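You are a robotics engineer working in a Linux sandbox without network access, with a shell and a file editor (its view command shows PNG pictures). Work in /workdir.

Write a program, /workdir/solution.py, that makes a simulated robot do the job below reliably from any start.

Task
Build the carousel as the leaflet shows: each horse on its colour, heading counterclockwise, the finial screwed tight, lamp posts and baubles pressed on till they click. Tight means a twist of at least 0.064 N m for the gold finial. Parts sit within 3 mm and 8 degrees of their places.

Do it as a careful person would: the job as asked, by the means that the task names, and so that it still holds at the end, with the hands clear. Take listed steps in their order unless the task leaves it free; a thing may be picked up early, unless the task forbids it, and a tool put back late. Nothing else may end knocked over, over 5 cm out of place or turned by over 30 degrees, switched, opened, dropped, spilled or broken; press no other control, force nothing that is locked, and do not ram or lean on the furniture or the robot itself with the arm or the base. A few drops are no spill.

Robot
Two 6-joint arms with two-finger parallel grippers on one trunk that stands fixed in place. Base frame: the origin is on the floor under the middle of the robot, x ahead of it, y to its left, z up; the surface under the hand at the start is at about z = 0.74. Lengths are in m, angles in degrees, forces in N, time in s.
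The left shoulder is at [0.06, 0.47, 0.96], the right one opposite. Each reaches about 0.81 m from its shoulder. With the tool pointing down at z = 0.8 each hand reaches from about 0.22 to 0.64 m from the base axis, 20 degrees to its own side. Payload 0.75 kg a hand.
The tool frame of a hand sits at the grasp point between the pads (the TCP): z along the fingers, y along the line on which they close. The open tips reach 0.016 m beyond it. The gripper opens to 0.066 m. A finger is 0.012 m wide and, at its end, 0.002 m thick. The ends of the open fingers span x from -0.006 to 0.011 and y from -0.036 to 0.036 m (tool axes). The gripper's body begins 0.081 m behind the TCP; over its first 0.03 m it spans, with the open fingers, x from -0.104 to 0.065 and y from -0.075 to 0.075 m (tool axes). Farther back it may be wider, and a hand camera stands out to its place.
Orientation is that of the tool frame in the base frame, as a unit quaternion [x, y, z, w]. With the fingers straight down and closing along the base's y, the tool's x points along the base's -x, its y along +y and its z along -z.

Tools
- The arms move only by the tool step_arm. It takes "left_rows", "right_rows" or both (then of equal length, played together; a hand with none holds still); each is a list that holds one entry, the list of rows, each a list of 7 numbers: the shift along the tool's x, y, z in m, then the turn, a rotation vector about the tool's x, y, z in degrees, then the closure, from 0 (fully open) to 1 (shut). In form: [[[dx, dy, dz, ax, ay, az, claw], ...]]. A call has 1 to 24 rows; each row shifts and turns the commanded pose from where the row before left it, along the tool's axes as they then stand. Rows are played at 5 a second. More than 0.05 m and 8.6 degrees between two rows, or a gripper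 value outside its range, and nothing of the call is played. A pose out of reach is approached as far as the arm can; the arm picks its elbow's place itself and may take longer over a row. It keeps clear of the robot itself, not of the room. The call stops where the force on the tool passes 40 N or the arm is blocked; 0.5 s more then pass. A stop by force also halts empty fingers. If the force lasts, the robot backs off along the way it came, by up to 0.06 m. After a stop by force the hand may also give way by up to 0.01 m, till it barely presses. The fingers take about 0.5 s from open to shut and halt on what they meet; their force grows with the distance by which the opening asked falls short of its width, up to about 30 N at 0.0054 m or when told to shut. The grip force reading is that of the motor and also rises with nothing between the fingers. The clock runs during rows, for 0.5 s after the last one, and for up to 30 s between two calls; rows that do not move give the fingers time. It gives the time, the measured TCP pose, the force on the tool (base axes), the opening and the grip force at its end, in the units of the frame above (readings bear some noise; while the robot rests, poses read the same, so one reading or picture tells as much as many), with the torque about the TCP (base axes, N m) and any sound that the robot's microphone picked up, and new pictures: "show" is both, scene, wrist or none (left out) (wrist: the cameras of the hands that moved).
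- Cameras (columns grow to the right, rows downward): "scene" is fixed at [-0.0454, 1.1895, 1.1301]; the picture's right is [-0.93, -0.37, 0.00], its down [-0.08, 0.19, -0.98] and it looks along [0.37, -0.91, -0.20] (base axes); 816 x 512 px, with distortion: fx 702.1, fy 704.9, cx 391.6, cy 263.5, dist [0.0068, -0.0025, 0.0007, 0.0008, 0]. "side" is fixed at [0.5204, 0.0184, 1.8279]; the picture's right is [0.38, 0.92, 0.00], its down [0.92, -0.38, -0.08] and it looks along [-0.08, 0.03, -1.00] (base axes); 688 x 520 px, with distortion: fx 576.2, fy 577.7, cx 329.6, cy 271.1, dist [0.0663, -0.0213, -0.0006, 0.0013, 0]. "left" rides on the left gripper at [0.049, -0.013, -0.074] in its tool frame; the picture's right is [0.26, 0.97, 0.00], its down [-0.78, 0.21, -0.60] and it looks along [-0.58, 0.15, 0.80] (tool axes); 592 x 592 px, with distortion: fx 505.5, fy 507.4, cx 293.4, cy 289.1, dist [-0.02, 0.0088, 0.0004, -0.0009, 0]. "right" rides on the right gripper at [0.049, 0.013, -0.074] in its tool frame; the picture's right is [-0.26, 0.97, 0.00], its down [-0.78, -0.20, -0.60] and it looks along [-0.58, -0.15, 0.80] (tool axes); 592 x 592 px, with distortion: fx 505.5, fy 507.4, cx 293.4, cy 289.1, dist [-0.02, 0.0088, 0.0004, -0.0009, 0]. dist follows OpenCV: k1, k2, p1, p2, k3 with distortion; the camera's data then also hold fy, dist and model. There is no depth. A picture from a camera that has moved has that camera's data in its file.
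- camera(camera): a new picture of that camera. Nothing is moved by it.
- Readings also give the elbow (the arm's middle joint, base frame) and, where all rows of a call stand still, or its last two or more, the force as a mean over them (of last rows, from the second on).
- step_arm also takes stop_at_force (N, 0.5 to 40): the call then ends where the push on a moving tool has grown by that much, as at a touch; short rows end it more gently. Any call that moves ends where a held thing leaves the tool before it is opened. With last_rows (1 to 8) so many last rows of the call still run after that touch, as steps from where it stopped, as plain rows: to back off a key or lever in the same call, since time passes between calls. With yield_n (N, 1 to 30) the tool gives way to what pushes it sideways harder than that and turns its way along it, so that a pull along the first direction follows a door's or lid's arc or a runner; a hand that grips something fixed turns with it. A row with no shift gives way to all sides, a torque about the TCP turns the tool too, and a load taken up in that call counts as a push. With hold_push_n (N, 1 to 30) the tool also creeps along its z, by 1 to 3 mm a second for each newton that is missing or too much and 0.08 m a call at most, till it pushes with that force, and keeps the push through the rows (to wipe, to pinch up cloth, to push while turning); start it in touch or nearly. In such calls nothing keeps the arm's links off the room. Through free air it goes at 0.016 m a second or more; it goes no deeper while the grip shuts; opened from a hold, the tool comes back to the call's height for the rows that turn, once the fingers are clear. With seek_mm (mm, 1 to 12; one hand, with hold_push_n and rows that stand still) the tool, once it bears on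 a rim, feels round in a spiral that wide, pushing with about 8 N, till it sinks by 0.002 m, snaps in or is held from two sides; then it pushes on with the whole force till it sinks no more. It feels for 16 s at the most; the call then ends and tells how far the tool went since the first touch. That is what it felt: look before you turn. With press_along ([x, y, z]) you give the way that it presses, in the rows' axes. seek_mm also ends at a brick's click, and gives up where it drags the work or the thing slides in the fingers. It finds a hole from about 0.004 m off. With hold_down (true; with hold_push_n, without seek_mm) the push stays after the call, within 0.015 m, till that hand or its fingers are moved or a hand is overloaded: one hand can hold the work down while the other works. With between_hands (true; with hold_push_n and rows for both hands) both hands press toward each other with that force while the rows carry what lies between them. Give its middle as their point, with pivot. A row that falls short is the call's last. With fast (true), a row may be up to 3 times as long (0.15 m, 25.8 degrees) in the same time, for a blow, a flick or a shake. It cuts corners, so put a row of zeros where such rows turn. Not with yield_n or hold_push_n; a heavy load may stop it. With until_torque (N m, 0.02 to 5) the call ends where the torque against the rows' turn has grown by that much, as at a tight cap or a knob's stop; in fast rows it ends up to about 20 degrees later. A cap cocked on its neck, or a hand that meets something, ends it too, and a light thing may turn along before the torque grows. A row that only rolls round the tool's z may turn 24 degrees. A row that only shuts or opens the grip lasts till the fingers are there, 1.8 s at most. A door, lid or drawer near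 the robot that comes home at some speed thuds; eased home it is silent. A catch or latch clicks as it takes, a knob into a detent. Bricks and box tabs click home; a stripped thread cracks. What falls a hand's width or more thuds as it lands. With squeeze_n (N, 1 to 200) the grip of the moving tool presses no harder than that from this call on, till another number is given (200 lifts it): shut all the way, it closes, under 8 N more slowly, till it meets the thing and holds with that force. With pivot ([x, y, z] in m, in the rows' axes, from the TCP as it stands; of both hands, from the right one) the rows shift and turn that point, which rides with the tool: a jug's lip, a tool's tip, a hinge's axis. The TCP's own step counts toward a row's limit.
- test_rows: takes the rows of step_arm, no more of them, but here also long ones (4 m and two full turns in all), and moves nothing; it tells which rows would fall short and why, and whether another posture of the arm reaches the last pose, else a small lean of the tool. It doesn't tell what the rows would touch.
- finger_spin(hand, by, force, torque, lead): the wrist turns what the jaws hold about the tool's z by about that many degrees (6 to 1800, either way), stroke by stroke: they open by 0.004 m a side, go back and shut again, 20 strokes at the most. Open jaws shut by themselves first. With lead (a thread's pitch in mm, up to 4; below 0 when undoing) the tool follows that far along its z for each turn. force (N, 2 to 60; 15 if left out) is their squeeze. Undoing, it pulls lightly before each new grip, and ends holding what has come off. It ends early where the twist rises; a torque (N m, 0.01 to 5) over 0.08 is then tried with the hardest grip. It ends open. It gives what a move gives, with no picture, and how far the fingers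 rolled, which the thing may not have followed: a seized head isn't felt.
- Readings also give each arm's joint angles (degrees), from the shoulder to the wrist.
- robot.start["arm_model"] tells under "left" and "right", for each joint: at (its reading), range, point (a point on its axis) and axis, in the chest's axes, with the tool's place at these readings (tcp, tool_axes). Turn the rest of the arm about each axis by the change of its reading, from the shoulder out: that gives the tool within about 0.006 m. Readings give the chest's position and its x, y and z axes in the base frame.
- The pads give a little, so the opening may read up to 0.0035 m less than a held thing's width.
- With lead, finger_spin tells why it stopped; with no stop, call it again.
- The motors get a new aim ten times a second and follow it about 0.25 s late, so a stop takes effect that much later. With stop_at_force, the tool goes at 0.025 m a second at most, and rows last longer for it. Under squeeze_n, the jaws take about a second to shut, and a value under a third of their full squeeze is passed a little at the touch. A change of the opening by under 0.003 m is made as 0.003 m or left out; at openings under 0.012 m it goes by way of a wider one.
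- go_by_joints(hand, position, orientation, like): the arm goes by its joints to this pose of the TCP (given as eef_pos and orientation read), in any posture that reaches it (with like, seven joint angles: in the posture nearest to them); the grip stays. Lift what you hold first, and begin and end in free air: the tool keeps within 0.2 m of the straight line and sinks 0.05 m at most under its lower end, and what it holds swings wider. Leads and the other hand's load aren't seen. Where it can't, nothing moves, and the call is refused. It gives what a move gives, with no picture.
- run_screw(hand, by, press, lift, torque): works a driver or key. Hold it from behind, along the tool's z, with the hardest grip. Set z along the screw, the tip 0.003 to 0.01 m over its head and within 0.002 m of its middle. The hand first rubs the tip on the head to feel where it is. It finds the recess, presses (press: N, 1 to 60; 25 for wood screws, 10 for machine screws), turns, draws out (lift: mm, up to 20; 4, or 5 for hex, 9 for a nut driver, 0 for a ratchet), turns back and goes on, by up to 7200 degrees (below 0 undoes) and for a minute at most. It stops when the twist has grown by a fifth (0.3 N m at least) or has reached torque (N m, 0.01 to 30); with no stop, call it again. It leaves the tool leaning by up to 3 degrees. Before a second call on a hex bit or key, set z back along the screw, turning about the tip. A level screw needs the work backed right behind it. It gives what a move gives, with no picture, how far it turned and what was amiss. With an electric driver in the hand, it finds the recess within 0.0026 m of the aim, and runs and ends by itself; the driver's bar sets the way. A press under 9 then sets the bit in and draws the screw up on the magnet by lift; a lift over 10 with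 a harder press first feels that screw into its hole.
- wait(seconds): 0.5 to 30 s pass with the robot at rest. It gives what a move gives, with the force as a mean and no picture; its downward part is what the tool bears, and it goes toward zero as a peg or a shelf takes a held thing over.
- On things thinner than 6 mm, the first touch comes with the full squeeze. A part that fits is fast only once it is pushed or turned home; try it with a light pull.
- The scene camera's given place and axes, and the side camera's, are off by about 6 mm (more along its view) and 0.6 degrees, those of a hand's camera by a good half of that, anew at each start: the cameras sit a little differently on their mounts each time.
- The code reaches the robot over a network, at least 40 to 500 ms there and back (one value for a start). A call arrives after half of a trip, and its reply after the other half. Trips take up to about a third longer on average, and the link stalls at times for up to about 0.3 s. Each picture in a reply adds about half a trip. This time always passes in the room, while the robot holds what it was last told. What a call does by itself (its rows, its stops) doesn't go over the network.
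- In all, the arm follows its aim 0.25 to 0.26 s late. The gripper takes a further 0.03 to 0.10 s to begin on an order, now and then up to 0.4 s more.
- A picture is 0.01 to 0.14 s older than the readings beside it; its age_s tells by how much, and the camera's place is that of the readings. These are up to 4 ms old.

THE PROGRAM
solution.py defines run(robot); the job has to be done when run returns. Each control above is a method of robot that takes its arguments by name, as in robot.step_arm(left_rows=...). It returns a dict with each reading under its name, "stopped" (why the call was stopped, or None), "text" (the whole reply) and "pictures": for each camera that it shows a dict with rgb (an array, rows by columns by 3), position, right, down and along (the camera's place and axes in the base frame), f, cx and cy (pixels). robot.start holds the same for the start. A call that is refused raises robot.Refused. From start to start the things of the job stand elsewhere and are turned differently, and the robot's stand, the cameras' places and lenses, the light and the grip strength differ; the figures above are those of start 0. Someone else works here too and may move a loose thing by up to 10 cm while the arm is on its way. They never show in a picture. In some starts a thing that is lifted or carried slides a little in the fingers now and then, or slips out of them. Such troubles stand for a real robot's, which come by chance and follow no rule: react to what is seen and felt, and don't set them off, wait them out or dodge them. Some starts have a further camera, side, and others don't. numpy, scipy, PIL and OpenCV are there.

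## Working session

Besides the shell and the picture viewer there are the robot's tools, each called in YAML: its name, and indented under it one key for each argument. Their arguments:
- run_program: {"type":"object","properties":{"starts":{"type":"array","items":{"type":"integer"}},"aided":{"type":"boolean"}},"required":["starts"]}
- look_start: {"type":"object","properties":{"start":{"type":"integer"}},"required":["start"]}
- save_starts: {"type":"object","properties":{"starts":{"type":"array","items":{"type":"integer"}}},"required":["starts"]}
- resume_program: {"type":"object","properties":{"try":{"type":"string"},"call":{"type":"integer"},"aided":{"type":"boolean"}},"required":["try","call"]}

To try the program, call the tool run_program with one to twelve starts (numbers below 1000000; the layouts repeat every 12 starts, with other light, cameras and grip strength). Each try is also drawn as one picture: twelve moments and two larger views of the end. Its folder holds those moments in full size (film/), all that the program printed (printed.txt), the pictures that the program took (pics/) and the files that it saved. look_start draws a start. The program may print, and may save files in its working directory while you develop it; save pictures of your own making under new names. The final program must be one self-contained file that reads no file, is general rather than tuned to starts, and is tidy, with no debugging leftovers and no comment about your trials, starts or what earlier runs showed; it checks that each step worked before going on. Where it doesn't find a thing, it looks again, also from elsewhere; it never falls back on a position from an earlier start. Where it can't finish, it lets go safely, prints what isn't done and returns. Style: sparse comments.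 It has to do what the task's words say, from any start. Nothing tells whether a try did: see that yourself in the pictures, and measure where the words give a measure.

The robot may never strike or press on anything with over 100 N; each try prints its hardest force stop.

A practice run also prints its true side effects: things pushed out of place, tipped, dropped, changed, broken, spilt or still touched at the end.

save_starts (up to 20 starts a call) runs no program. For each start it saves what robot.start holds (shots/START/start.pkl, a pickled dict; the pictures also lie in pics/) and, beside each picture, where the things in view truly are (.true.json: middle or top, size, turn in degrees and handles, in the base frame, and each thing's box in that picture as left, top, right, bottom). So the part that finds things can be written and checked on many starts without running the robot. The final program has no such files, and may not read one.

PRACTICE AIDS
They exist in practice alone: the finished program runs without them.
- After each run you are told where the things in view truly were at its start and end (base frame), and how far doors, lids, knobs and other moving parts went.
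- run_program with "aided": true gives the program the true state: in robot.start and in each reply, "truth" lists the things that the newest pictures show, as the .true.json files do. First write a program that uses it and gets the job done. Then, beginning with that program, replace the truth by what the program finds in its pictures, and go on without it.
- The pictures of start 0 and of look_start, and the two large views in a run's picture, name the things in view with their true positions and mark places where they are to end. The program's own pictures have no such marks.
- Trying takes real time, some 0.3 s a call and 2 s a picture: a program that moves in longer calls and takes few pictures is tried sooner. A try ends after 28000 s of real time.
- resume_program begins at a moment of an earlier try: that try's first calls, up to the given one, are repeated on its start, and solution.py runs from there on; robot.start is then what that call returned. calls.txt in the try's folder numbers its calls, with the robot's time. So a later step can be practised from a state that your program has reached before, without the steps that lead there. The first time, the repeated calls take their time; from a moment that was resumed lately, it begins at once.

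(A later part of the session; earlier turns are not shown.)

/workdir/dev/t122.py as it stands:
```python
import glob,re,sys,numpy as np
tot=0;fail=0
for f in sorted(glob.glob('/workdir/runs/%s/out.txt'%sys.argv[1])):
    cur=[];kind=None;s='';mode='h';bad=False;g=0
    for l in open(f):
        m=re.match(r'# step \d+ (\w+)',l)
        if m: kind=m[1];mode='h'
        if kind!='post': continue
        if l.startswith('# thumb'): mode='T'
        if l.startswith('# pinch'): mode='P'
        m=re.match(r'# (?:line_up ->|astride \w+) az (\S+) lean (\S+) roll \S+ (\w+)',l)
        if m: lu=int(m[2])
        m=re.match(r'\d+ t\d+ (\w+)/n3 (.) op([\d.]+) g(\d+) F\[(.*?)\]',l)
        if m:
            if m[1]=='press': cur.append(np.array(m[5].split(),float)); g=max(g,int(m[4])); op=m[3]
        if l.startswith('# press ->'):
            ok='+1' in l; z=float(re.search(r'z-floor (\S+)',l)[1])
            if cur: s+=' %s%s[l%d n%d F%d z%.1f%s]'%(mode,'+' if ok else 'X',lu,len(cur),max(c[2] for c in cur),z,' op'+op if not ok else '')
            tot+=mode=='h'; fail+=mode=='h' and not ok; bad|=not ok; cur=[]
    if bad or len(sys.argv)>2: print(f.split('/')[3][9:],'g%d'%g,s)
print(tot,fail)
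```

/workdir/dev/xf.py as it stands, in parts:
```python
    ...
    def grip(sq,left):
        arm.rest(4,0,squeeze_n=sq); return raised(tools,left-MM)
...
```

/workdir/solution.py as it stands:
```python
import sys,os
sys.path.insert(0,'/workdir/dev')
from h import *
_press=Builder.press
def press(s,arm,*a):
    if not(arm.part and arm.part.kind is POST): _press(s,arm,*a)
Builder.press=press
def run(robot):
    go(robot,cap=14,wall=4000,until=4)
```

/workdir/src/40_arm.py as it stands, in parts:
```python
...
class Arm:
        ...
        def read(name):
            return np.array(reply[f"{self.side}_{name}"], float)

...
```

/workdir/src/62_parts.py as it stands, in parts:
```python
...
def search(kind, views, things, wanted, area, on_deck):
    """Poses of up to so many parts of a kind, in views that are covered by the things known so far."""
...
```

run_program:
  starts: [192,193,194,195,196,197,198,199,200,201,202,203]
  aided: true

```text
start 192: the program ran to its end; ended at 1387 s after 786 calls; force stops 0; side effects: none; picture: runs/042_start192/film.png
truly, at the start (base frame, m): pink horse middle [0.371, -0.019, 0.784], turned 127.0 degrees; teal horse middle [0.383, 0.048, 0.784], turned -172.0 degrees; purple horse middle [0.53, -0.045, 0.789], turned -90.0 degrees; white horse middle [0.31, -0.138, 0.784], turned 173.0 degrees; lower column middle [0.474, -0.33, 0.765], turned -93.0 degrees; upper column middle [0.53, -0.195, 0.797], turned -90.0 degrees; striped canopy middle [0.39, 0.314, 0.772], turned -11.0 degrees; lamp post middle [0.653, -0.068, 0.753], turned -6.0 degrees; lamp post middle [0.578, -0.094, 0.759], turned -20.0 degrees; lamp post middle [0.605, 0.199, 0.759], turned -74.0 degrees; lamp post middle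 [0.578, -0.155, 0.759], turned 57.0 degrees; gold finial middle [0.404, 0.19, 0.752], turned 78.0 degrees; purple bauble middle [0.572, 0.396, 0.76], turned 142.0 degrees; purple bauble middle [0.627, 0.343, 0.763], turned -90.0 degrees; purple bauble middle [0.629, 0.073, 0.76], turned -143.0 degrees; purple bauble middle [0.666, 0.113, 0.748], turned -91.0 degrees
truly, at the end (base frame, m): pink horse middle [0.3, -0.201, 0.755], turned 180.0 degrees; teal horse middle [0.221, 0.084, 0.746], turned -14.0 degrees; purple horse middle [0.348, 0.072, 0.755], turned -90.0 degrees; white horse middle [0.29, 0.047, 0.784], turned -90.0 degrees; lower column middle [0.474, -0.33, 0.765], turned -93.0 degrees; upper column middle [0.53, -0.195, 0.797], turned -90.0 degrees; striped canopy middle [0.39, 0.314, 0.772], turned -11.0 degrees; lamp post middle [0.674, 0.001, 0.747], turned 111.0 degrees; lamp post middle [0.477, 0.148, 0.813], turned -118.0 degrees; lamp post middle [0.571, 0.054, 0.813], turned 150.0 degrees; lamp post middle [0.571, 0.148, 0.813], turned 105.0 degrees; gold finial middle [0.404, 0.19, 0.752], turned 78.0 degrees; purple bauble middle [0.572, 0.396, 0.76], turned 142.0 degrees; purple bauble middle [0.627, 0.343, 0.763], turned -90.0 degrees; purple bauble middle [0.513, 0.504, 0.748], turned 51.0 degrees; purple bauble middle [0.527, 0.336, 0.76], turned -162.0 degrees
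done 3 t1387 END the white horse is not where it was

start 193: the program ran to its end; ended at 963 s after 534 calls; force stops 0; side effects: none; picture: runs/042_start193/film.png
truly, at the start (base frame, m): pink horse middle [0.318, -0.239, 0.784], turned -108.0 degrees; teal horse middle [0.355, -0.107, 0.784], turned 8.0 degrees; purple horse middle [0.53, -0.245, 0.789], turned -90.0 degrees; white horse middle [0.325, -0.159, 0.784], turned -109.0 degrees; lower column middle [0.462, -0.452, 0.765], turned -54.0 degrees; upper column middle [0.355, -0.412, 0.757], turned -67.0 degrees; striped canopy middle [0.427, 0.092, 0.775], turned 3.0 degrees; lamp post middle [0.629, -0.318, 0.759], turned -18.0 degrees; lamp post middle [0.676, -0.306, 0.747], turned 38.0 degrees; lamp post middle [0.642, -0.192, 0.759], turned 58.0 degrees; lamp post middle [0.606, -0.402, 0.759], turned -65.0 degrees; gold finial middle [0.498, 0.212, 0.764], turned -125.0 degrees; purple bauble middle [0.565, 0.167, 0.76], turned 21.0 degrees; purple bauble middle [0.629, 0.172, 0.76], turned 72.0 degrees; purple bauble middle [0.638, -0.081, 0.76], turned -20.0 degrees; purple bauble middle [0.602, 0.09, 0.76], turned -58.0 degrees
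truly, at the end (base frame, m): pink horse middle [0.318, -0.239, 0.784], turned -108.0 degrees; teal horse middle [0.335, -0.038, 0.784], turned 0.0 degrees; purple horse middle [0.53, -0.244, 0.789], turned -90.0 degrees; white horse middle [0.325, -0.159, 0.784], turned -109.0 degrees; lower column middle [0.462, -0.452, 0.765], turned -54.0 degrees; upper column middle [0.355, -0.412, 0.757], turned -67.0 degrees; striped canopy middle [0.427, 0.092, 0.775], turned 3.0 degrees; lamp post middle [0.572, -0.053, 0.813], turned -159.0 degrees; lamp post middle [0.478, -0.053, 0.813], turned -159.0 degrees; lamp post middle [0.478, -0.147, 0.813], turned -141.0 degrees; lamp post middle [0.572, -0.147, 0.813], turned 140.0 degrees; gold finial middle [0.498, 0.212, 0.764], turned -125.0 degrees; purple bauble middle [0.565, 0.167, 0.76], turned 21.0 degrees; purple bauble middle [0.515, 0.293, 0.748], turned -77.0 degrees; purple bauble middle [0.295, 0.118, 0.748], turned -66.0 degrees; purple bauble middle [0.296, 0.048, 0.751], turned 79.0 degrees
done 4 t963 END until

start 194: the program ran to its end; ended at 1245 s after 736 calls; force stops 0; side effects: none; picture: runs/042_start194/film.png
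truly, at the start (base frame, m): pink horse middle [0.345, -0.15, 0.784], turned 109.0 degrees; teal horse middle [0.322, -0.049, 0.784], turned -11.0 degrees; purple horse middle [0.358, 0.06, 0.784], turned 22.0 degrees; white horse middle [0.38, 0.003, 0.784], turned -103.0 degrees; lower column middle [0.37, -0.184, 0.757], turned 96.0 degrees; upper column middle [0.53, -0.195, 0.797], turned -90.0 degrees; striped canopy middle [0.51, 0.28, 0.775], turned -90.0 degrees; lamp post middle [0.644, 0.205, 0.759], turned -1.0 degrees; lamp post middle [0.62, -0.033, 0.759], turned -63.0 degrees; lamp post middle [0.558, -0.124, 0.759], turned 64.0 degrees; lamp post middle [0.655, -0.138, 0.753], turned -15.0 degrees; gold finial middle [0.389, 0.24, 0.752], turned -166.0 degrees; purple bauble middle [0.6, 0.386, 0.76], turned -147.0 degrees; purple bauble middle [0.627, 0.343, 0.763], turned -90.0 degrees; purple bauble middle [0.649, 0.311, 0.76], turned -89.0 degrees; purple bauble middle [0.627, 0.239, 0.763], turned -90.0 degrees
truly, at the end (base frame, m): pink horse middle [0.458, -0.322, 0.784], turned 32.0 degrees; teal horse middle [0.322, -0.049, 0.784], turned -11.0 degrees; purple horse middle [0.358, 0.06, 0.784], turned 22.0 degrees; white horse middle [0.38, 0.003, 0.784], turned -103.0 degrees; lower column middle [0.37, -0.184, 0.757], turned 96.0 degrees; upper column middle [0.53, -0.195, 0.797], turned -90.0 degrees; striped canopy middle [0.51, 0.28, 0.775], turned -90.0 degrees; lamp post middle [0.478, 0.147, 0.813], turned 74.0 degrees; lamp post middle [0.572, 0.053, 0.813], turned -129.0 degrees; lamp post middle [0.572, 0.147, 0.813], turned -166.0 degrees; lamp post middle [0.478, 0.053, 0.813], turned 91.0 degrees; gold finial middle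 [0.389, 0.24, 0.752], turned -166.0 degrees; purple bauble middle [0.6, 0.386, 0.76], turned -147.0 degrees; purple bauble middle [0.627, 0.343, 0.763], turned -90.0 degrees; purple bauble middle [0.53, 0.492, 0.748], turned 60.0 degrees; purple bauble middle [0.348, 0.136, 0.751], turned 67.0 degrees
done 4 t1245 END until

start 195: the program ran to its end; ended at 904 s after 561 calls; force stops 0; side effects: none; picture: runs/042_start195/film.png
truly, at the start (base frame, m): pink horse middle [0.465, -0.33, 0.789], turned -90.0 degrees; teal horse middle [0.367, -0.179, 0.784], turned -165.0 degrees; purple horse middle [0.357, -0.128, 0.784], turned -171.0 degrees; white horse middle [0.53, -0.33, 0.789], turned -90.0 degrees; lower column middle [0.448, -0.455, 0.765], turned 107.0 degrees; upper column middle [0.329, -0.313, 0.792], turned -138.0 degrees; striped canopy middle [0.468, 0.081, 0.775], turned 105.0 degrees; lamp post middle [0.664, -0.267, 0.747], turned -12.0 degrees; lamp post middle [0.636, -0.108, 0.759], turned 29.0 degrees; lamp post middle [0.642, -0.144, 0.757], turned 25.0 degrees; lamp post middle [0.653, -0.39, 0.755], turned -14.0 degrees; gold finial middle [0.536, 0.221, 0.764], turned -2.0 degrees; purple bauble middle [0.569, 0.195, 0.76], turned -167.0 degrees; purple bauble middle [0.627, 0.184, 0.76], turned -134.0 degrees; purple bauble middle [0.593, 0.114, 0.76], turned -75.0 degrees; purple bauble middle [0.59, -0.201, 0.76], turned -106.0 degrees
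truly, at the end (base frame, m): pink horse middle [0.465, -0.329, 0.789], turned -90.0 degrees; teal horse middle [0.367, -0.179, 0.784], turned -165.0 degrees; purple horse middle [0.353, -0.081, 0.784], turned 91.0 degrees; white horse middle [0.53, -0.329, 0.789], turned -90.0 degrees; lower column middle [0.448, -0.455, 0.765], turned 107.0 degrees; upper column middle [0.329, -0.313, 0.792], turned -138.0 degrees; striped canopy middle [0.468, 0.081, 0.775], turned 105.0 degrees; lamp post middle [0.478, -0.147, 0.813], turned 13.0 degrees; lamp post middle [0.478, -0.053, 0.813], turned 85.0 degrees; lamp post middle [0.572, -0.147, 0.813], turned 175.0 degrees; lamp post middle [0.572, -0.053, 0.813], turned -112.0 degrees; gold finial middle [0.536, 0.221, 0.764], turned -2.0 degrees; purple bauble middle [0.57, 0.195, 0.76], turned -167.0 degrees; purple bauble middle [0.296, 0.004, 0.748], turned 97.0 degrees; purple bauble middle [0.519, 0.292, 0.751], turned -155.0 degrees; purple bauble middle [0.326, 0.067, 0.748], turned -148.0 degrees
done 4 t904 END until

start 196: the program ran to its end; ended at 730 s after 435 calls; force stops 0; side effects: none; picture: runs/042_start196/film.png
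truly, at the start (base frame, m): pink horse middle [0.403, -0.268, 0.784], turned 68.0 degrees; teal horse middle [0.465, -0.145, 0.789], turned -90.0 degrees; purple horse middle [0.53, -0.145, 0.789], turned -90.0 degrees; white horse middle [0.53, -0.23, 0.789], turned -90.0 degrees; lower column middle [0.329, -0.373, 0.765], turned -146.0 degrees; upper column middle [0.341, -0.063, 0.792], turned 151.0 degrees; striped canopy middle [0.51, 0.18, 0.775], turned -90.0 degrees; lamp post middle [0.656, -0.185, 0.753], turned -60.0 degrees; lamp post middle [0.625, -0.068, 0.759], turned -22.0 degrees; lamp post middle [0.64, -0.222, 0.759], turned -74.0 degrees; lamp post middle [0.615, -0.302, 0.759], turned -3.0 degrees; gold finial middle [0.475, 0.308, 0.764], turned -32.0 degrees; purple bauble middle [0.611, 0.281, 0.76], turned 17.0 degrees; purple bauble middle [0.564, 0.297, 0.76], turned 66.0 degrees; purple bauble middle [0.682, 0.232, 0.748], turned 82.0 degrees; purple bauble middle [0.637, 0.094, 0.76], turned -37.0 degrees
truly, at the end (base frame, m): pink horse middle [0.403, -0.268, 0.784], turned 68.0 degrees; teal horse middle [0.465, -0.145, 0.789], turned -90.0 degrees; purple horse middle [0.53, -0.145, 0.789], turned -90.0 degrees; white horse middle [0.53, -0.23, 0.789], turned -90.0 degrees; lower column middle [0.329, -0.373, 0.765], turned -146.0 degrees; upper column middle [0.341, -0.063, 0.792], turned 151.0 degrees; striped canopy middle [0.51, 0.18, 0.775], turned -90.0 degrees; lamp post middle [0.478, -0.047, 0.813], turned -148.0 degrees; lamp post middle [0.478, 0.047, 0.813], turned 171.0 degrees; lamp post middle [0.572, -0.047, 0.813], turned -167.0 degrees; lamp post middle [0.572, 0.047, 0.813], turned 64.0 degrees; gold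 finial middle [0.475, 0.308, 0.764], turned -32.0 degrees; purple bauble middle [0.611, 0.281, 0.76], turned 17.0 degrees; purple bauble middle [0.564, 0.297, 0.76], turned 66.0 degrees; purple bauble middle [0.352, 0.091, 0.748], turned -89.0 degrees; purple bauble middle [0.293, 0.051, 0.748], turned 179.0 degrees
done 4 t730 END until

start 197: the program ran to its end; ended at 1016 s after 519 calls; force stops 0; side effects: none; picture: runs/042_start197/film.png
truly, at the start (base frame, m): pink horse middle [0.465, -0.23, 0.789], turned -90.0 degrees; teal horse middle [0.357, 0.0, 0.784], turned 0.0 degrees; purple horse middle [0.402, -0.081, 0.784], turned -87.0 degrees; white horse middle [0.53, -0.23, 0.789], turned -90.0 degrees; lower column middle [0.414, -0.408, 0.765], turned 160.0 degrees; upper column middle [0.342, -0.184, 0.757], turned 81.0 degrees; striped canopy middle [0.422, 0.226, 0.775], turned 16.0 degrees; lamp post middle [0.566, -0.174, 0.759], turned 9.0 degrees; lamp post middle [0.662, -0.084, 0.747], turned 0.0 degrees; lamp post middle [0.667, -0.178, 0.747], turned -28.0 degrees; lamp post middle [0.59, -0.267, 0.759], turned -14.0 degrees; gold finial middle [0.511, 0.344, 0.749], turned -162.0 degrees; purple bauble middle [0.601, 0.297, 0.76], turned 120.0 degrees; purple bauble middle [0.626, 0.233, 0.76], turned -10.0 degrees; purple bauble middle [0.631, 0.013, 0.76], turned -102.0 degrees; purple bauble middle [0.671, 0.133, 0.748], turned 112.0 degrees
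truly, at the end (base frame, m): pink horse middle [0.499, -0.394, 0.784], turned 0.0 degrees; teal horse middle [0.461, 0.435, 0.784], turned 0.0 degrees; purple horse middle [0.402, -0.081, 0.784], turned -87.0 degrees; white horse middle [0.53, -0.23, 0.789], turned -90.0 degrees; lower column middle [0.414, -0.408, 0.765], turned 160.0 degrees; upper column middle [0.342, -0.184, 0.757], turned 81.0 degrees; striped canopy middle [0.422, 0.226, 0.775], turned 16.0 degrees; lamp post middle [0.478, 0.047, 0.813], turned -175.0 degrees; lamp post middle [0.478, -0.047, 0.813], turned -7.0 degrees; lamp post middle [0.572, 0.047, 0.813], turned 151.0 degrees; lamp post middle [0.572, -0.047, 0.813], turned -132.0 degrees; gold finial middle [0.511, 0.344, 0.749], turned -162.0 degrees; purple bauble middle [0.601, 0.297, 0.76], turned 120.0 degrees; purple bauble middle [0.353, 0.094, 0.748], turned -104.0 degrees; purple bauble middle [0.359, 0.023, 0.751], turned 17.0 degrees; purple bauble middle [0.297, 0.048, 0.748], turned 16.0 degrees
done 4 t1016 END until

start 198: the program ran to its end; ended at 783 s after 502 calls; force stops 0; side effects: none; picture: runs/042_start198/film.png
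truly, at the start (base frame, m): pink horse middle [0.357, -0.256, 0.784], turned -129.0 degrees; teal horse middle [0.353, -0.022, 0.784], turned 3.0 degrees; purple horse middle [0.405, -0.149, 0.784], turned -46.0 degrees; white horse middle [0.343, -0.086, 0.784], turned -165.0 degrees; lower column middle [0.451, -0.403, 0.765], turned 129.0 degrees; upper column middle [0.53, -0.295, 0.797], turned -90.0 degrees; striped canopy middle [0.396, 0.218, 0.772], turned -94.0 degrees; lamp post middle [0.644, 0.066, 0.759], turned -47.0 degrees; lamp post middle [0.592, -0.216, 0.759], turned -76.0 degrees; lamp post middle [0.559, -0.217, 0.759], turned -43.0 degrees; lamp post middle [0.635, -0.3, 0.759], turned -29.0 degrees; gold finial middle [0.509, 0.359, 0.752], turned -173.0 degrees; purple bauble middle [0.627, 0.295, 0.763], turned -90.0 degrees; purple bauble middle [0.591, 0.278, 0.76], turned -4.0 degrees; purple bauble middle [0.662, 0.105, 0.748], turned 35.0 degrees; purple bauble middle [0.623, -0.149, 0.76], turned 114.0 degrees
truly, at the end (base frame, m): pink horse middle [0.357, -0.256, 0.784], turned -129.0 degrees; teal horse middle [0.333, 0.055, 0.756], turned 48.0 degrees; purple horse middle [0.405, -0.149, 0.784], turned -46.0 degrees; white horse middle [0.343, -0.086, 0.784], turned -165.0 degrees; lower column middle [0.451, -0.403, 0.765], turned 129.0 degrees; upper column middle [0.53, -0.295, 0.797], turned -90.0 degrees; striped canopy middle [0.396, 0.218, 0.772], turned -94.0 degrees; lamp post middle [0.478, -0.047, 0.813], turned 66.0 degrees; lamp post middle [0.572, -0.047, 0.813], turned -135.0 degrees; lamp post middle [0.572, 0.047, 0.813], turned 173.0 degrees; lamp post middle [0.478, 0.047, 0.813], turned -103.0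 degrees; gold finial middle [0.509, 0.359, 0.752], turned -173.0 degrees; purple bauble middle [0.627, 0.295, 0.763], turned -90.0 degrees; purple bauble middle [0.591, 0.278, 0.76], turned -4.0 degrees; purple bauble middle [0.528, 0.243, 0.76], turned -85.0 degrees; purple bauble middle [0.282, -0.047, 0.748], turned -166.0 degrees
done 4 t783 END until

start 199: the program ran to its end; ended at 716 s after 389 calls; force stops 0; side effects: none; picture: runs/042_start199/film.png
truly, at the start (base frame, m): pink horse middle [0.411, -0.026, 0.784], turned 45.0 degrees; teal horse middle [0.412, 0.04, 0.784], turned 43.0 degrees; purple horse middle [0.406, -0.172, 0.784], turned -7.0 degrees; white horse middle [0.403, -0.133, 0.784], turned -170.0 degrees; lower column middle [0.47, -0.279, 0.765], turned 88.0 degrees; upper column middle [0.53, -0.195, 0.797], turned -90.0 degrees; striped canopy middle [0.447, 0.307, 0.775], turned 107.0 degrees; lamp post middle [0.601, -0.048, 0.759], turned -144.0 degrees; lamp post middle [0.565, -0.089, 0.759], turned -65.0 degrees; lamp post middle [0.622, -0.085, 0.759], turned -26.0 degrees; lamp post middle [0.634, -0.186, 0.759], turned 68.0 degrees; gold finial middle [0.552, 0.473, 0.749], turned 177.0 degrees; purple bauble middle [0.598, 0.362, 0.76], turned -37.0 degrees; purple bauble middle [0.583, 0.398, 0.76], turned -165.0 degrees; purple bauble middle [0.637, -0.044, 0.76], turned 77.0 degrees; purple bauble middle [0.571, 0.288, 0.76], turned -107.0 degrees
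truly, at the end (base frame, m): pink horse middle [0.411, -0.026, 0.784], turned 45.0 degrees; teal horse middle [0.412, 0.04, 0.784], turned 43.0 degrees; purple horse middle [0.406, -0.172, 0.784], turned -7.0 degrees; white horse middle [0.403, -0.133, 0.784], turned -170.0 degrees; lower column middle [0.47, -0.279, 0.765], turned 88.0 degrees; upper column middle [0.53, -0.195, 0.797], turned -90.0 degrees; striped canopy middle [0.447, 0.307, 0.775], turned 107.0 degrees; lamp post middle [0.478, 0.053, 0.813], turned 58.0 degrees; lamp post middle [0.572, 0.147, 0.813], turned 130.0 degrees; lamp post middle [0.572, 0.053, 0.813], turned -119.0 degrees; lamp post middle [0.478, 0.147, 0.813], turned -135.0 degrees; gold finial middle [0.552, 0.473, 0.749], turned 177.0 degrees; purple bauble middle [0.598, 0.362, 0.76], turned -37.0 degrees; purple bauble middle [0.583, 0.398, 0.76], turned -165.0 degrees; purple bauble middle [0.357, 0.096, 0.748], turned 107.0 degrees; purple bauble middle [0.571, 0.288, 0.76], turned -107.0 degrees
done 4 t716 END until

start 200: the program ran to its end; ended at 945 s after 505 calls; force stops 0; side effects: none; picture: runs/042_start200/film.png
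truly, at the start (base frame, m): pink horse middle [0.333, -0.226, 0.784], turned 164.0 degrees; teal horse middle [0.346, -0.063, 0.784], turned -31.0 degrees; purple horse middle [0.292, -0.125, 0.784], turned 37.0 degrees; white horse middle [0.53, -0.23, 0.789], turned -90.0 degrees; lower column middle [0.401, -0.328, 0.765], turned 119.0 degrees; upper column middle [0.53, -0.295, 0.797], turned -90.0 degrees; striped canopy middle [0.51, 0.18, 0.775], turned -90.0 degrees; lamp post middle [0.557, -0.162, 0.759], turned 9.0 degrees; lamp post middle [0.663, -0.085, 0.753], turned 29.0 degrees; lamp post middle [0.635, -0.199, 0.759], turned 4.0 degrees; lamp post middle [0.573, -0.277, 0.759], turned 59.0 degrees; gold finial middle [0.51, 0.295, 0.769], turned -90.0 degrees; purple bauble middle [0.593, 0.289, 0.76], turned 138.0 degrees; purple bauble middle [0.659, 0.24, 0.751], turned 18.0 degrees; purple bauble middle [0.662, 0.075, 0.748], turned 81.0 degrees; purple bauble middle [0.575, -0.11, 0.76], turned 162.0 degrees
truly, at the end (base frame, m): pink horse middle [0.333, -0.226, 0.784], turned 164.0 degrees; teal horse middle [0.494, 0.415, 0.784], turned 2.0 degrees; purple horse middle [0.292, -0.125, 0.784], turned 37.0 degrees; white horse middle [0.53, -0.23, 0.789], turned -90.0 degrees; lower column middle [0.401, -0.328, 0.765], turned 119.0 degrees; upper column middle [0.53, -0.295, 0.797], turned -90.0 degrees; striped canopy middle [0.51, 0.18, 0.775], turned -90.0 degrees; lamp post middle [0.572, 0.047, 0.813], turned -163.0 degrees; lamp post middle [0.478, -0.047, 0.813], turned 164.0 degrees; lamp post middle [0.478, 0.047, 0.813], turned -175.0 degrees; lamp post middle [0.572, -0.047, 0.813], turned -140.0 degrees; gold finial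 middle [0.51, 0.295, 0.769], turned -90.0 degrees; purple bauble middle [0.593, 0.289, 0.76], turned 138.0 degrees; purple bauble middle [0.31, 0.057, 0.748], turned 76.0 degrees; purple bauble middle [0.356, 0.166, 0.748], turned -95.0 degrees; purple bauble middle [0.352, 0.096, 0.748], turned -104.0 degrees
done 4 t945 END until

start 201: the program ran to its end; ended at 941 s after 495 calls; force stops 0; side effects: none; picture: runs/042_start201/film.png
truly, at the start (base frame, m): pink horse middle [0.386, -0.015, 0.784], turned 70.0 degrees; teal horse middle [0.465, -0.145, 0.789], turned -90.0 degrees; purple horse middle [0.342, -0.16, 0.784], turned 114.0 degrees; white horse middle [0.53, -0.23, 0.789], turned -90.0 degrees; lower column middle [0.431, -0.381, 0.757], turned -5.0 degrees; upper column middle [0.53, -0.295, 0.797], turned -90.0 degrees; striped canopy middle [0.406, 0.203, 0.773], turned 93.0 degrees; lamp post middle [0.577, 0.113, 0.759], turned 35.0 degrees; lamp post middle [0.555, -0.183, 0.759], turned 83.0 degrees; lamp post middle [0.651, -0.153, 0.755], turned 6.0 degrees; lamp post middle [0.558, -0.255, 0.759], turned -55.0 degrees; gold finial middle [0.41, 0.088, 0.749], turned 105.0 degrees; purple bauble middle [0.584, 0.232, 0.76], turned -172.0 degrees; purple bauble middle [0.634, 0.276, 0.76], turned -100.0 degrees; purple bauble middle [0.642, 0.027, 0.76], turned -60.0 degrees; purple bauble middle [0.585, -0.125, 0.76], turned 156.0 degrees
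truly, at the end (base frame, m): pink horse middle [0.32, -0.037, 0.784], turned 153.0 degrees; teal horse middle [0.465, -0.144, 0.789], turned -90.0 degrees; purple horse middle [0.342, -0.16, 0.784], turned 114.0 degrees; white horse middle [0.53, -0.229, 0.789], turned -90.0 degrees; lower column middle [0.431, -0.381, 0.757], turned -5.0 degrees; upper column middle [0.53, -0.295, 0.797], turned -90.0 degrees; striped canopy middle [0.406, 0.203, 0.773], turned 93.0 degrees; lamp post middle [0.572, -0.047, 0.813], turned 114.0 degrees; lamp post middle [0.478, 0.047, 0.813], turned 81.0 degrees; lamp post middle [0.572, 0.047, 0.813], turned -130.0 degrees; lamp post middle [0.478, -0.047, 0.813], turned 92.0 degrees; gold finial middle [0.41, 0.088, 0.749], turned 103.0 degrees; purple bauble middle [0.584, 0.232, 0.76], turned -172.0 degrees; purple bauble middle [0.634, 0.276, 0.76], turned -100.0 degrees; purple bauble middle [0.53, 0.388, 0.748], turned 137.0 degrees; purple bauble middle [0.329, 0.073, 0.748], turned 29.0 degrees
done 4 t941 END until

start 202: the program ran to its end; ended at 1223 s after 660 calls; force stops 0; side effects: none; picture: runs/042_start202/film.png
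truly, at the start (base frame, m): pink horse middle [0.465, -0.33, 0.789], turned -90.0 degrees; teal horse middle [0.353, -0.358, 0.784], turned -132.0 degrees; purple horse middle [0.53, -0.245, 0.789], turned -90.0 degrees; white horse middle [0.409, -0.142, 0.784], turned -89.0 degrees; lower column middle [0.335, -0.426, 0.765], turned 145.0 degrees; upper column middle [0.33, -0.144, 0.792], turned -158.0 degrees; striped canopy middle [0.51, 0.08, 0.775], turned -90.0 degrees; lamp post middle [0.645, -0.139, 0.759], turned -38.0 degrees; lamp post middle [0.635, -0.051, 0.759], turned 67.0 degrees; lamp post middle [0.597, -0.205, 0.759], turned -11.0 degrees; lamp post middle [0.625, -0.373, 0.759], turned -20.0 degrees; gold finial middle [0.462, 0.202, 0.764], turned 78.0 degrees; purple bauble middle [0.598, 0.19, 0.76], turned -122.0 degrees; purple bauble middle [0.612, 0.152, 0.76], turned -23.0 degrees; purple bauble middle [0.677, 0.144, 0.748], turned -25.0 degrees; purple bauble middle [0.674, -0.213, 0.748], turned 178.0 degrees
truly, at the end (base frame, m): pink horse middle [0.326, 0.019, 0.755], turned 147.0 degrees; teal horse middle [0.353, -0.358, 0.784], turned -132.0 degrees; purple horse middle [0.53, -0.244, 0.789], turned -90.0 degrees; white horse middle [0.325, -0.25, 0.746], turned 89.0 degrees; lower column middle [0.335, -0.426, 0.765], turned 145.0 degrees; upper column middle [0.33, -0.144, 0.792], turned -158.0 degrees; striped canopy middle [0.51, 0.08, 0.775], turned -90.0 degrees; lamp post middle [0.572, -0.054, 0.813], turned 179.0 degrees; lamp post middle [0.478, -0.054, 0.813], turned 10.0 degrees; lamp post middle [0.477, -0.148, 0.813], turned 121.0 degrees; lamp post middle [0.571, -0.148, 0.813], turned -95.0 degrees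; gold finial middle [0.462, 0.202, 0.764], turned 78.0 degrees; purple bauble middle [0.598, 0.19, 0.76], turned -122.0 degrees; purple bauble middle [0.316, 0.063, 0.748], turned 180.0 degrees; purple bauble middle [0.506, 0.291, 0.748], turned 78.0 degrees; purple bauble middle [0.317, -0.067, 0.748], turned 80.0 degrees
done 4 t1223 END until

start 203: the program ran to its end; ended at 779 s after 450 calls; force stops 0; side effects: none; picture: runs/042_start203/film.png
truly, at the start (base frame, m): pink horse middle [0.465, -0.33, 0.789], turned -90.0 degrees; teal horse middle [0.405, -0.218, 0.784], turned -37.0 degrees; purple horse middle [0.365, -0.373, 0.784], turned -63.0 degrees; white horse middle [0.53, -0.33, 0.789], turned -90.0 degrees; lower column middle [0.472, -0.478, 0.765], turned -68.0 degrees; upper column middle [0.338, -0.098, 0.757], turned -109.0 degrees; striped canopy middle [0.51, 0.08, 0.775], turned -90.0 degrees; lamp post middle [0.571, -0.21, 0.759], turned -52.0 degrees; lamp post middle [0.569, -0.243, 0.759], turned 79.0 degrees; lamp post middle [0.612, -0.221, 0.759], turned 12.0 degrees; lamp post middle [0.608, -0.394, 0.759], turned -60.0 degrees; gold finial middle [0.547, 0.258, 0.757], turned 91.0 degrees; purple bauble middle [0.606, 0.209, 0.76], turned -130.0 degrees; purple bauble middle [0.612, 0.151, 0.76], turned -35.0 degrees; purple bauble middle [0.639, -0.063, 0.76], turned -92.0 degrees; purple bauble middle [0.641, -0.14, 0.76], turned 56.0 degrees
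truly, at the end (base frame, m): pink horse middle [0.457, -0.57, 0.784], turned 0.0 degrees; teal horse middle [0.405, -0.218, 0.784], turned -37.0 degrees; purple horse middle [0.365, -0.373, 0.784], turned -63.0 degrees; white horse middle [0.532, -0.329, 0.789], turned -90.0 degrees; lower column middle [0.472, -0.478, 0.765], turned -68.0 degrees; upper column middle [0.338, -0.098, 0.757], turned -109.0 degrees; striped canopy middle [0.511, 0.08, 0.775], turned -90.0 degrees; lamp post middle [0.574, -0.147, 0.813], turned 145.0 degrees; lamp post middle [0.573, -0.053, 0.813], turned 111.0 degrees; lamp post middle [0.48, -0.147, 0.813], turned -118.0 degrees; lamp post middle [0.479, -0.053, 0.813], turned 167.0 degrees; gold finial middle [0.547, 0.258, 0.757], turned 91.0 degrees; purple bauble middle [0.607, 0.21, 0.76], turned -129.0 degrees; purple bauble middle [0.311, 0.061, 0.748], turned -179.0 degrees; purple bauble middle [0.359, -0.026, 0.748], turned -122.0 degrees; purple bauble middle [0.301, -0.02, 0.748], turned 149.0 degrees
done 4 t779 END until
```

```bash
cd /workdir; cp solution_040.py solution.py; python3 dev/t122.py '042_*' all; grep -c TROUBLE runs/042_*/ev.txt | tr '\n' ' '; sed -n '/step 3 post/,$p' runs/042_start192/ev.txt | cut -c1-170 | head -150
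```

```text
192 g31  P+[l15 n5 F19 z6.8] P+[l24 n3 F15 z6.4] P+[l0 n3 F14 z9.0]
193 g33  P+[l32 n5 F19 z7.1] P+[l15 n5 F21 z7.8] P+[l14 n3 F16 z8.7] P+[l0 n5 F21 z6.9]
194 g34  P+[l15 n5 F21 z8.3] P+[l25 n3 F16 z8.5] P+[l0 n4 F18 z8.5] P+[l15 n5 F12 z8.8]
195 g25  P+[l24 n2 F14 z9.2] P+[l15 n5 F22 z7.6] P+[l15 n5 F20 z7.5] P+[l0 n5 F19 z5.7]
196 g34  P+[l32 n5 F22 z9.5] P+[l24 n5 F22 z8.0] P+[l15 n4 F20 z8.7] P+[l15 n4 F20 z8.7]
197 g34  P+[l33 n3 F16 z7.5] P+[l32 n5 F15 z7.5] P+[l15 n3 F17 z8.7] P+[l15 n5 F20 z7.3]
198 g33  P+[l32 n3 F15 z9.3] P+[l32 n5 F17 z6.6] P+[l15 n3 F15 z8.2] P+[l14 n3 F14 z7.8]
199 g24  P+[l15 n4 F18 z9.3] P+[l25 n4 F18 z8.2] P+[l0 n3 F16 z8.3] P+[l14 n5 F25 z8.5]
200 g31  P+[l32 n4 F17 z6.9] P+[l24 n5 F18 z6.4] P+[l14 n4 F18 z7.6] P+[l15 n4 F19 z6.7]
201 g33  P+[l25 n5 F18 z6.7] P+[l33 n5 F16 z6.5] P+[l14 n4 F19 z6.7] P+[l14 n3 F14 z8.1]
202 g32  P+[l24 n6 F25 z6.7] PX[l14 n8 F29 z6.9 op8.4] P+[l14 n4 F18 z6.9] P+[l15 n5 F20 z8.2] P+[l0 n4 F19 z7.7]
203 g23  P+[l24 n5 F17 z6.3] P+[l14 n3 F16 z8.8] P+[l15 n4 F19 z7.7] P+[l0 n4 F18 z8.0]
47 47
runs/042_start192/ev.txt:18 runs/042_start193/ev.txt:1 runs/042_start194/ev.txt:2 runs/042_start195/ev.txt:0 runs/042_start196/ev.txt:4 runs/042_start197/ev.txt:0 runs/042_start198/ev.txt:2 runs/042_start199/ev.txt:2 runs/042_start200/ev.txt:0 runs/042_start201/ev.txt:0 runs/042_start202/ev.txt:4 runs/042_start203/ev.txt:1  449 t783 step 3 post ck=782.7 cpu97 wall1182 mem512
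 449 t783  grasp post (128.4,-168.4,-34.6) r az 59 lean 45 roll 7 camunder op57
 454 t791   sight -> (128.5,-167.8,-36.1) [true-(0.5,-0.2,-0.9) tilt111 yaw-6 vs tilt110 yaw-119]
 457 t797   TROUBLE the right hand falls short @ persist step set_in fetch grasp confirm
 457 t797 withdraw 
 460 t802 find 
 460 t802 step 3 post ck=801.5 cpu98 wall1199 mem512
 460 t802  grasp post (128.5,-167.8,-36.1) r az 59 lean 50 roll 15 camunder op57
 465 t808   sight -> (128.9,-167.9,-36.2) [true-(0.1,-0.1,-0.8) tilt111 yaw-6 vs tilt110 yaw-118]
 470 t817   TROUBLE the lamp post slipped out of the hand @ set_in fetch grasp lift play take_stock
 470 t817 withdraw 
 472 t820 find post
 479 t832  TROUBLE the lamp post is not where it was @ build persist find sight
 479 t832  seek -> missing 
 479 t832 step 3 post ck=831.6 cpu100 wall1232 mem512
 479 t832  open_up post(149.4,-108.6,-42.9)
 479 t832   rake post(149.4,-108.6,-42.9)
 479 t832    grasp whiteH (-211.1,-239.1,-5.9) r az -102 lean 0 roll 0 camunder op15
 481 t840     sight -> (-211.0,-238.8,-5.4) [true-(0.7,0.2,-0.6) tilt0 yaw173 vs tilt0 yaw173]
 487 t852    put_down (-225.0,-149.0,-50.0) tilt0 ()
 489 t855     feel_hold -> op2.7 [true-(0.6,0.7,-0.0) tilt0 yaw-90 vs tilt0 yaw-90]
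 494 t863    grasp whiteH (-225.0,-149.3,-6.0) r az 119 lean 54 roll 0 camover op15
 498 t870     sight -> (-225.2,-147.6,-5.7) [true-(0.2,0.3,-0.3) tilt0 yaw-90 vs tilt0 yaw-90]
 503 t879    put_down (-225.0,-149.0,-50.0) tilt0 ()
 505 t880     feel_hold -> op2.7 [true-(0.2,-0.5,-0.8) tilt0 yaw-90 vs tilt0 yaw-89]
 511 t891    grasp whiteH (-225.0,-149.3,-6.0) r az 119 lean 54 roll 0 camover op15
 514 t896     TROUBLE the white horse is not where it was @ choose open_up rake fetch grasp sight
 514 t896 withdraw 
 516 t900 find whiteH
 522 t909  TROUBLE the white horse is not where it was @ build persist find sight
 522 t909  seek -> missing 
 522 t909 step 3 post ck=908.7 cpu112 wall1318 mem512
 522 t909  open_up post(149.4,-108.6,-42.9)
 522 t909   rake post(149.4,-108.6,-42.9)
 522 t909    grasp pinkH (-151.1,-122.4,-6.2) r az -14 lean 61 roll 0 camunder op15
 525 t919     sight -> (-151.5,-121.6,-5.0) [true-(0.3,-1.2,-1.1) tilt0 yaw127 vs tilt1 yaw126]
 534 t936    feel_hold -> op2.7 [true-(0.5,-1.8,-1.3) tilt1 yaw-168 vs tilt1 yaw-167]
 539 t944    find post
 547 t955     sight -> (149.9,-99.6,-43.2) [true-(-0.9,0.6,0.2) tilt90 yaw111 vs tilt89 yaw112]
 547 t955     seek -> missing 
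 547 t955    set_aside right
 547 t955     put_down (-198.0,-300.5,-50.0) tilt0 ()
 563 t971      feel_hold -> op2.7 [true-(1.3,-0.2,-0.6) tilt1 yaw179 vs tilt0 yaw179]
 569 t982    grasp pinkH (-198.2,-300.5,-6.0) r az 0 lean 0 roll 0 camover op15
 573 t990     TROUBLE the pink horse is not where it was @ choose open_up rake fetch grasp sight
 573 t990 withdraw 
 575 t994 find pinkH
 581 t1002  TROUBLE the pink horse is not where it was @ build persist find sight
 581 t1002  seek -> missing 
 581 t1002 step 3 post ck=1002.4 cpu124 wall1432 mem512
 581 t1002  open_up post(149.9,-99.6,-43.2)
 581 t1002   rake post(149.9,-99.6,-43.2)
 581 t1002    grasp tealH (-199.7,-18.6,-6.0) l az -157 lean 24 roll 0 camover op15
 585 t1014     TROUBLE the teal horse is not where it was @ choose open_up rake fetch grasp sight
 585 t1014 withdraw 
 587 t1017 find tealH
 593 t1026  TROUBLE the teal horse is not where it was @ build persist find sight
 593 t1026  seek -> missing tealH
 626 t1067  seek -> missing 
 626 t1067 step 3 post ck=1067.3 cpu135 wall1506 mem512
 626 t1067  open_up post(149.9,-99.6,-43.2)
 626 t1067   rake post(149.9,-99.6,-43.2)
 626 t1067    grasp purpleH (5.3,-140.0,-1.4) r az 59 lean 25 roll 0 camover op15
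 628 t1076     sight -> (5.0,-140.4,-0.5) [true-(-0.0,1.2,-0.5) tilt0 yaw-90 vs tilt0 yaw-89]
 634 t1087    put_down (-177.0,-15.5,-50.0) tilt0 ()
 643 t1097     feel_hold -> op2.7 [true-(0.2,0.4,0.0) tilt1 yaw-120 vs tilt0 yaw-120]
 648 t1105    grasp purpleH (-177.1,-15.7,-6.0) r az 67 lean 75 roll 0 camunder op15
 652 t1113     sight -> (-178.0,-16.4,-4.6) [true-(1.3,2.5,-1.5) tilt0 yaw-119 vs tilt0 yaw-119]
 658 t1124    put_down (-177.0,-15.5,-50.0) tilt0 ()
 660 t1127     feel_hold -> op2.7 [true-(0.6,4.7,-0.5) tilt1 yaw-90 vs tilt6 yaw-89]
 666 t1137    grasp purpleH (-177.0,-15.8,-6.0) r az 97 lean 75 roll 0 camunder op15
 669 t1142     TROUBLE the purple horse is not where it was @ choose open_up rake fetch grasp sight
 669 t1142 withdraw 
 671 t1147 find purpleH
 677 t1156  TROUBLE the purple horse is not where it was @ build persist find sight
 677 t1156  seek -> missing 
 677 t1156 step 3 post ck=1155.5 cpu146 wall1597 mem512
 677 t1156  open_up post(149.9,-99.6,-43.2)
 677 t1156   rake post(149.9,-99.6,-43.2)
 677 t1156    grasp whiteH (-223.3,-172.7,-30.4) r az 96 lean 47 roll 0 camover op15
 680 t1168     sight -> (-223.2,-173.5,-29.8) [true-(0.1,0.9,-0.7) tilt73 yaw-84 vs tilt72 yaw-85]
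 686 t1178    put_down (-198.0,-164.0,-50.0) tilt0 ()
 689 t1184     feel_hold -> op2.4 [true-(0.1,-0.6,-1.0) tilt1 yaw-90 vs tilt0 yaw-89]
 694 t1192    grasp whiteH (-198.0,-164.3,-6.0) r az 97 lean 75 roll 0 camunder op15
 698 t1202     TROUBLE the white horse is not where it was @ choose open_up rake fetch grasp sight
 698 t1202 withdraw 
 700 t1207 find whiteH
 706 t1216  sight -> (-198.0,-165.6,-6.1) [true-(0.1,0.4,0.1) tilt0 yaw-90 vs tilt0 yaw-90]
 706 t1216  seek -> missing 
 706 t1216 step 3 post ck=1216.3 cpu157 wall1657 mem512
 706 t1216  open_up post(149.9,-99.6,-43.2)
 706 t1216   rake post(149.9,-99.6,-43.2)
 706 t1216    grasp whiteH (-198.0,-165.6,-6.1) r az 97 lean 74 roll 0 camunder op15
 709 t1228     sight -> (-198.5,-169.2,-4.0) [true-(0.5,4.0,-2.1) tilt0 yaw-90 vs tilt0 yaw-89]
 715 t1239    put_down (-232.5,-83.0,-50.0) tilt0 ()
 717 t1240     feel_hold -> op2.7 [true-(-0.0,3.3,-1.9) tilt1 yaw-90 vs tilt0 yaw-89]
 723 t1251    grasp whiteH (-232.5,-83.3,-6.0) r az 97 lean 75 roll 0 camunder op15
 726 t1256     TROUBLE the white horse is not where it was @ choose open_up rake fetch grasp sight
 726 t1256 withdraw 
 728 t1261 find whiteH
 734 t1271  sight -> (-230.5,-78.9,-5.4) [true-(0.5,0.6,-0.6) tilt0 yaw-90 vs tilt0 yaw-90]
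 734 t1271  seek -> missing 
 734 t1271 step 3 post ck=1270.6 cpu166 wall1712 mem512
 734 t1271  open_up post(149.9,-99.6,-43.2)
 734 t1271   rake post(149.9,-99.6,-43.2)
 734 t1271    grasp whiteH (-230.5,-78.9,-5.4) r az 97 lean 75 roll 0 camunder op15
 737 t1283     sight -> (-230.6,-82.8,-3.6) [true-(0.6,4.5,-2.4) tilt0 yaw-90 vs tilt0 yaw-90]
 742 t1291    put_down (-237.0,-53.0,-50.0) tilt0 ()
 744 t1293     feel_hold -> op2.7 [true-(0.2,3.2,-2.6) tilt1 yaw-90 vs tilt0 yaw-90]
 750 t1304    grasp whiteH (-237.0,-53.3,-6.0) r az 97 lean 75 roll 0 camunder op15
 753 t1309     TROUBLE the white horse is not where it was @ choose open_up rake fetch grasp sight
 753 t1309 withdraw 
 755 t1314 find whiteH
 761 t1323  sight -> (-235.5,-48.7,-5.8) [true-(0.5,0.5,-0.2) tilt0 yaw-90 vs tilt0 yaw-90]
 761 t1323  seek -> missing 
 761 t1323 step 3 post ck=1323.0 cpu174 wall1766 mem512
 761 t1323  open_up post(149.9,-99.6,-43.2)
 761 t1323   rake post(149.9,-99.6,-43.2)
 761 t1323    grasp whiteH (-235.5,-48.7,-5.8) r az 97 lean 74 roll 0 camunder op15
 764 t1335     TROUBLE the white horse is not where it was @ choose open_up rake fetch grasp sight
 764 t1335 withdraw 
 766 t1340 find whiteH
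 772 t1349  sight -> (-235.2,-48.9,-5.7) [true-(0.2,0.6,-0.3) tilt0 yaw-90 vs tilt0 yaw-90]
 772 t1349  seek -> missing 
 772 t1349 step 3 post ck=1349.1 cpu180 wall1794 mem512
 772 t1349  open_up post(149.9,-99.6,-43.2)
 772 t1349   rake post(149.9,-99.6,-43.2)
 772 t1349    grasp whiteH (-235.2,-48.9,-5.7) r az 97 lean 74 roll 0 camunder op15
 775 t1361     TROUBLE the white horse is not where it was @ choose open_up rake fetch grasp sight
 775 t1361 withdraw 
 777 t1366 find whiteH
 783 t1375  sight -> (-235.4,-48.9,-5.3) [true-(0.4,0.7,-0.7) tilt0 yaw-90 vs tilt0 yaw-90]
 783 t1375  seek -> missing 
 783 t1375 step 3 post ck=1375.0 cpu186 wall1821 mem512
 783 t1375  open_up post(149.9,-99.6,-43.2)
 783 t1375   rake post(149.9,-99.6,-43.2)
 783 t1375    grasp whiteH (-235.4,-48.9,-5.3) r az 97 lean 74 roll 0 camunder op15
 786 t1387     TROUBLE the white horse is not where it was @ choose open_up rake fetch grasp sight
 786 t1387 END the white horse is not where it was cpu191
```

```bash
cd /workdir; cat > dev/t140.py <<'E'
"""horse put-downs: grip, measured hold, outcome"""
import glob,re,sys,json,numpy as np
for f in sorted(glob.glob('/workdir/runs/%s/ev.txt'%sys.argv[1])):
    L=open(f).read().split('\n'); grip=None
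    for i,l in enumerate(L):
        m=re.search(r'grasp (\w+) \((.*?)\) (.) az (\S+) lean (\S+) roll (\S+) (\w+)',l)
        if m: grip=m
        if ' put_down' in l and grip and grip[1].endswith('H'):
            fh=L[i+1] if 'feel_hold' in L[i+1] else ''
            out='?'
            for j in range(i+1,len(L)):
                if re.search(r'grasp %s '%grip[1],L[j]) and j+1<len(L):
                    n=L[j+1]; t=re.search(r'tilt(\d+) yaw',n)
                    z=float(re.search(r',(\S+?)\) ',L[j])[1].split(',')[-1])
                    out='LOST' if 'not where' in n else 'tilt%s'%t[1] if t else n[-30:]
                    if out=='LOST':
                        for k in range(j+2,len(L)):
                            if re.search(r'grasp %s '%grip[1],L[k]): out+=' '+re.search(r'\(.*?\)',L[k])[0]; break
                    break
            h=re.search(r'true-(\(.*?\)) tilt(\d+) yaw(\S+) vs tilt(\d+)',fh)
            print(f.split('/')[3][1:3],f.split('/')[3][9:],l.split()[0],grip[3],'lean',grip[5],grip[7][3:],re.search(r'\(.*?\) tilt\d+',l)[0],h and ' '.join(h.groups()),'=>',out)
E
python3 dev/t140.py '03[89]_*' | awk '{c[$NF]++} !/=> tilt[01]$/{print} END{for(k in c)if(k~/^tilt/)print k,c[k]}'; python3 dev/t140.py '042_*'
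```

```text
38 159 347 r lean 54 over (-225.0,7.0,-50.0) tilt0 (0.5,-2.2,-9.3) 5 153 0 => tilt90
tilt0 5
tilt90 1
42 192 102 l lean 53 under (-199.5,-18.5,-50.0) tilt0 (0.7,-0.0,-0.8) 1 30 0 => tilt0
42 192 167 l lean 39 under (-199.5,-18.5,-50.0) tilt0 (-0.0,-1.0,-0.6) 0 31 0 => tilt0
42 192 204 l lean 39 under (-199.5,-18.5,-50.0) tilt0 (0.9,-0.7,-0.5) 1 -150 0 => LOST
42 192 487 r lean 0 under (-225.0,-149.0,-50.0) tilt0 (0.6,0.7,-0.0) 0 -90 0 => tilt0
42 192 503 r lean 54 over (-225.0,-149.0,-50.0) tilt0 (0.2,-0.5,-0.8) 0 -90 0 => LOST (-223.3,-172.7,-30.4)
42 192 547 r lean 61 under (-198.0,-300.5,-50.0) tilt0 (1.3,-0.2,-0.6) 1 179 0 => LOST
42 192 634 r lean 25 over (-177.0,-15.5,-50.0) tilt0 (0.2,0.4,0.0) 1 -120 0 => tilt0
42 192 658 r lean 75 under (-177.0,-15.5,-50.0) tilt0 (0.6,4.7,-0.5) 1 -90 6 => LOST
42 192 686 r lean 47 over (-198.0,-164.0,-50.0) tilt0 (0.1,-0.6,-1.0) 1 -90 0 => LOST (-198.0,-165.6,-6.1)
42 192 715 r lean 74 under (-232.5,-83.0,-50.0) tilt0 (-0.0,3.3,-1.9) 1 -90 0 => LOST (-230.5,-78.9,-5.4)
42 192 742 r lean 75 under (-237.0,-53.0,-50.0) tilt0 (0.2,3.2,-2.6) 1 -90 0 => LOST (-235.5,-48.7,-5.8)
42 193 177 r lean 47 under (-196.5,62.5,-50.0) tilt0 (2.1,-0.2,-1.4) 0 0 0 => ?
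42 194 518 r lean 46 over (-72.0,-423.5,-50.0) tilt0 (-1.0,-0.1,-1.2) 1 60 0 => tilt0
42 194 640 r lean 40 over (-72.0,-423.5,-50.0) tilt0 (0.5,-0.5,-1.1) 1 30 1 => ?
42 195 205 r lean 32 over (-199.5,10.0,-50.0) tilt0 (-0.4,-0.2,-0.2) 0 90 0 => tilt0
42 195 264 r lean 39 under (-175.5,14.5,-50.0) tilt0 (-0.5,0.7,1.6) 1 90 1 => ?
42 197 142 l lean 62 under (-72.0,436.0,-50.0) tilt0 (1.8,-0.9,-0.6) 1 -2 1 => ?
42 197 237 r lean 54 under (-33.0,-393.5,-50.0) tilt0 (-0.4,-0.0,-0.0) 2 2 2 => ?
42 198 122 r lean 0 under (-229.5,22.0,-50.0) tilt0 (-0.2,-0.4,-0.5) 0 60 0 => tilt0
42 198 171 l lean 40 over (-229.5,22.0,-50.0) tilt0 (1.0,-0.4,-1.7) 1 55 0 => ?
42 200 216 l lean 61 under (-37.5,415.0,-50.0) tilt0 (-0.2,-1.4,-0.8) 2 1 1 => ?
42 201 108 l lean 15 over (-222.0,-0.5,-50.0) tilt0 (0.2,-0.7,-0.8) 0 150 0 => tilt0
42 201 143 l lean 75 under (-199.5,-33.5,-50.0) tilt0 (-0.2,-2.1,0.1) 1 154 0 => ?
42 202 201 r lean 47 over (-174.0,98.5,-50.0) tilt0 (-3.0,2.0,-5.3) 6 150 0 => ?
42 202 334 r lean 54 under (-198.0,-153.5,-50.0) tilt0 (1.8,-0.2,-1.8) 1 179 2 => tilt1
42 202 374 r lean 54 over (-242.0,-153.5,-29.2) tilt90 (-0.2,-0.3,0.2) 90 90 90 => ?
42 203 133 r lean 46 over (-72.0,-471.5,-50.0) tilt0 (-0.2,-0.5,0.3) 0 0 0 => ?Traceback (most recent call last):
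  File "/workdir/dev/t140.py", line 21, in <module>
    print(f.split('/')[3][1:3],f.split('/')[3][9:],l.split()[0],grip[3],'lean',grip[5],grip[7][3:],re.search(r'\(.*?\) tilt\d+',l)[0],h and ' '.join(h.groups()),'=>',out)
                                                                                                   ~~~~~~~~~~~~~~~~~~~~~~~~~~~~~~~^^^
TypeError: 'NoneType' object is not subscriptable
```

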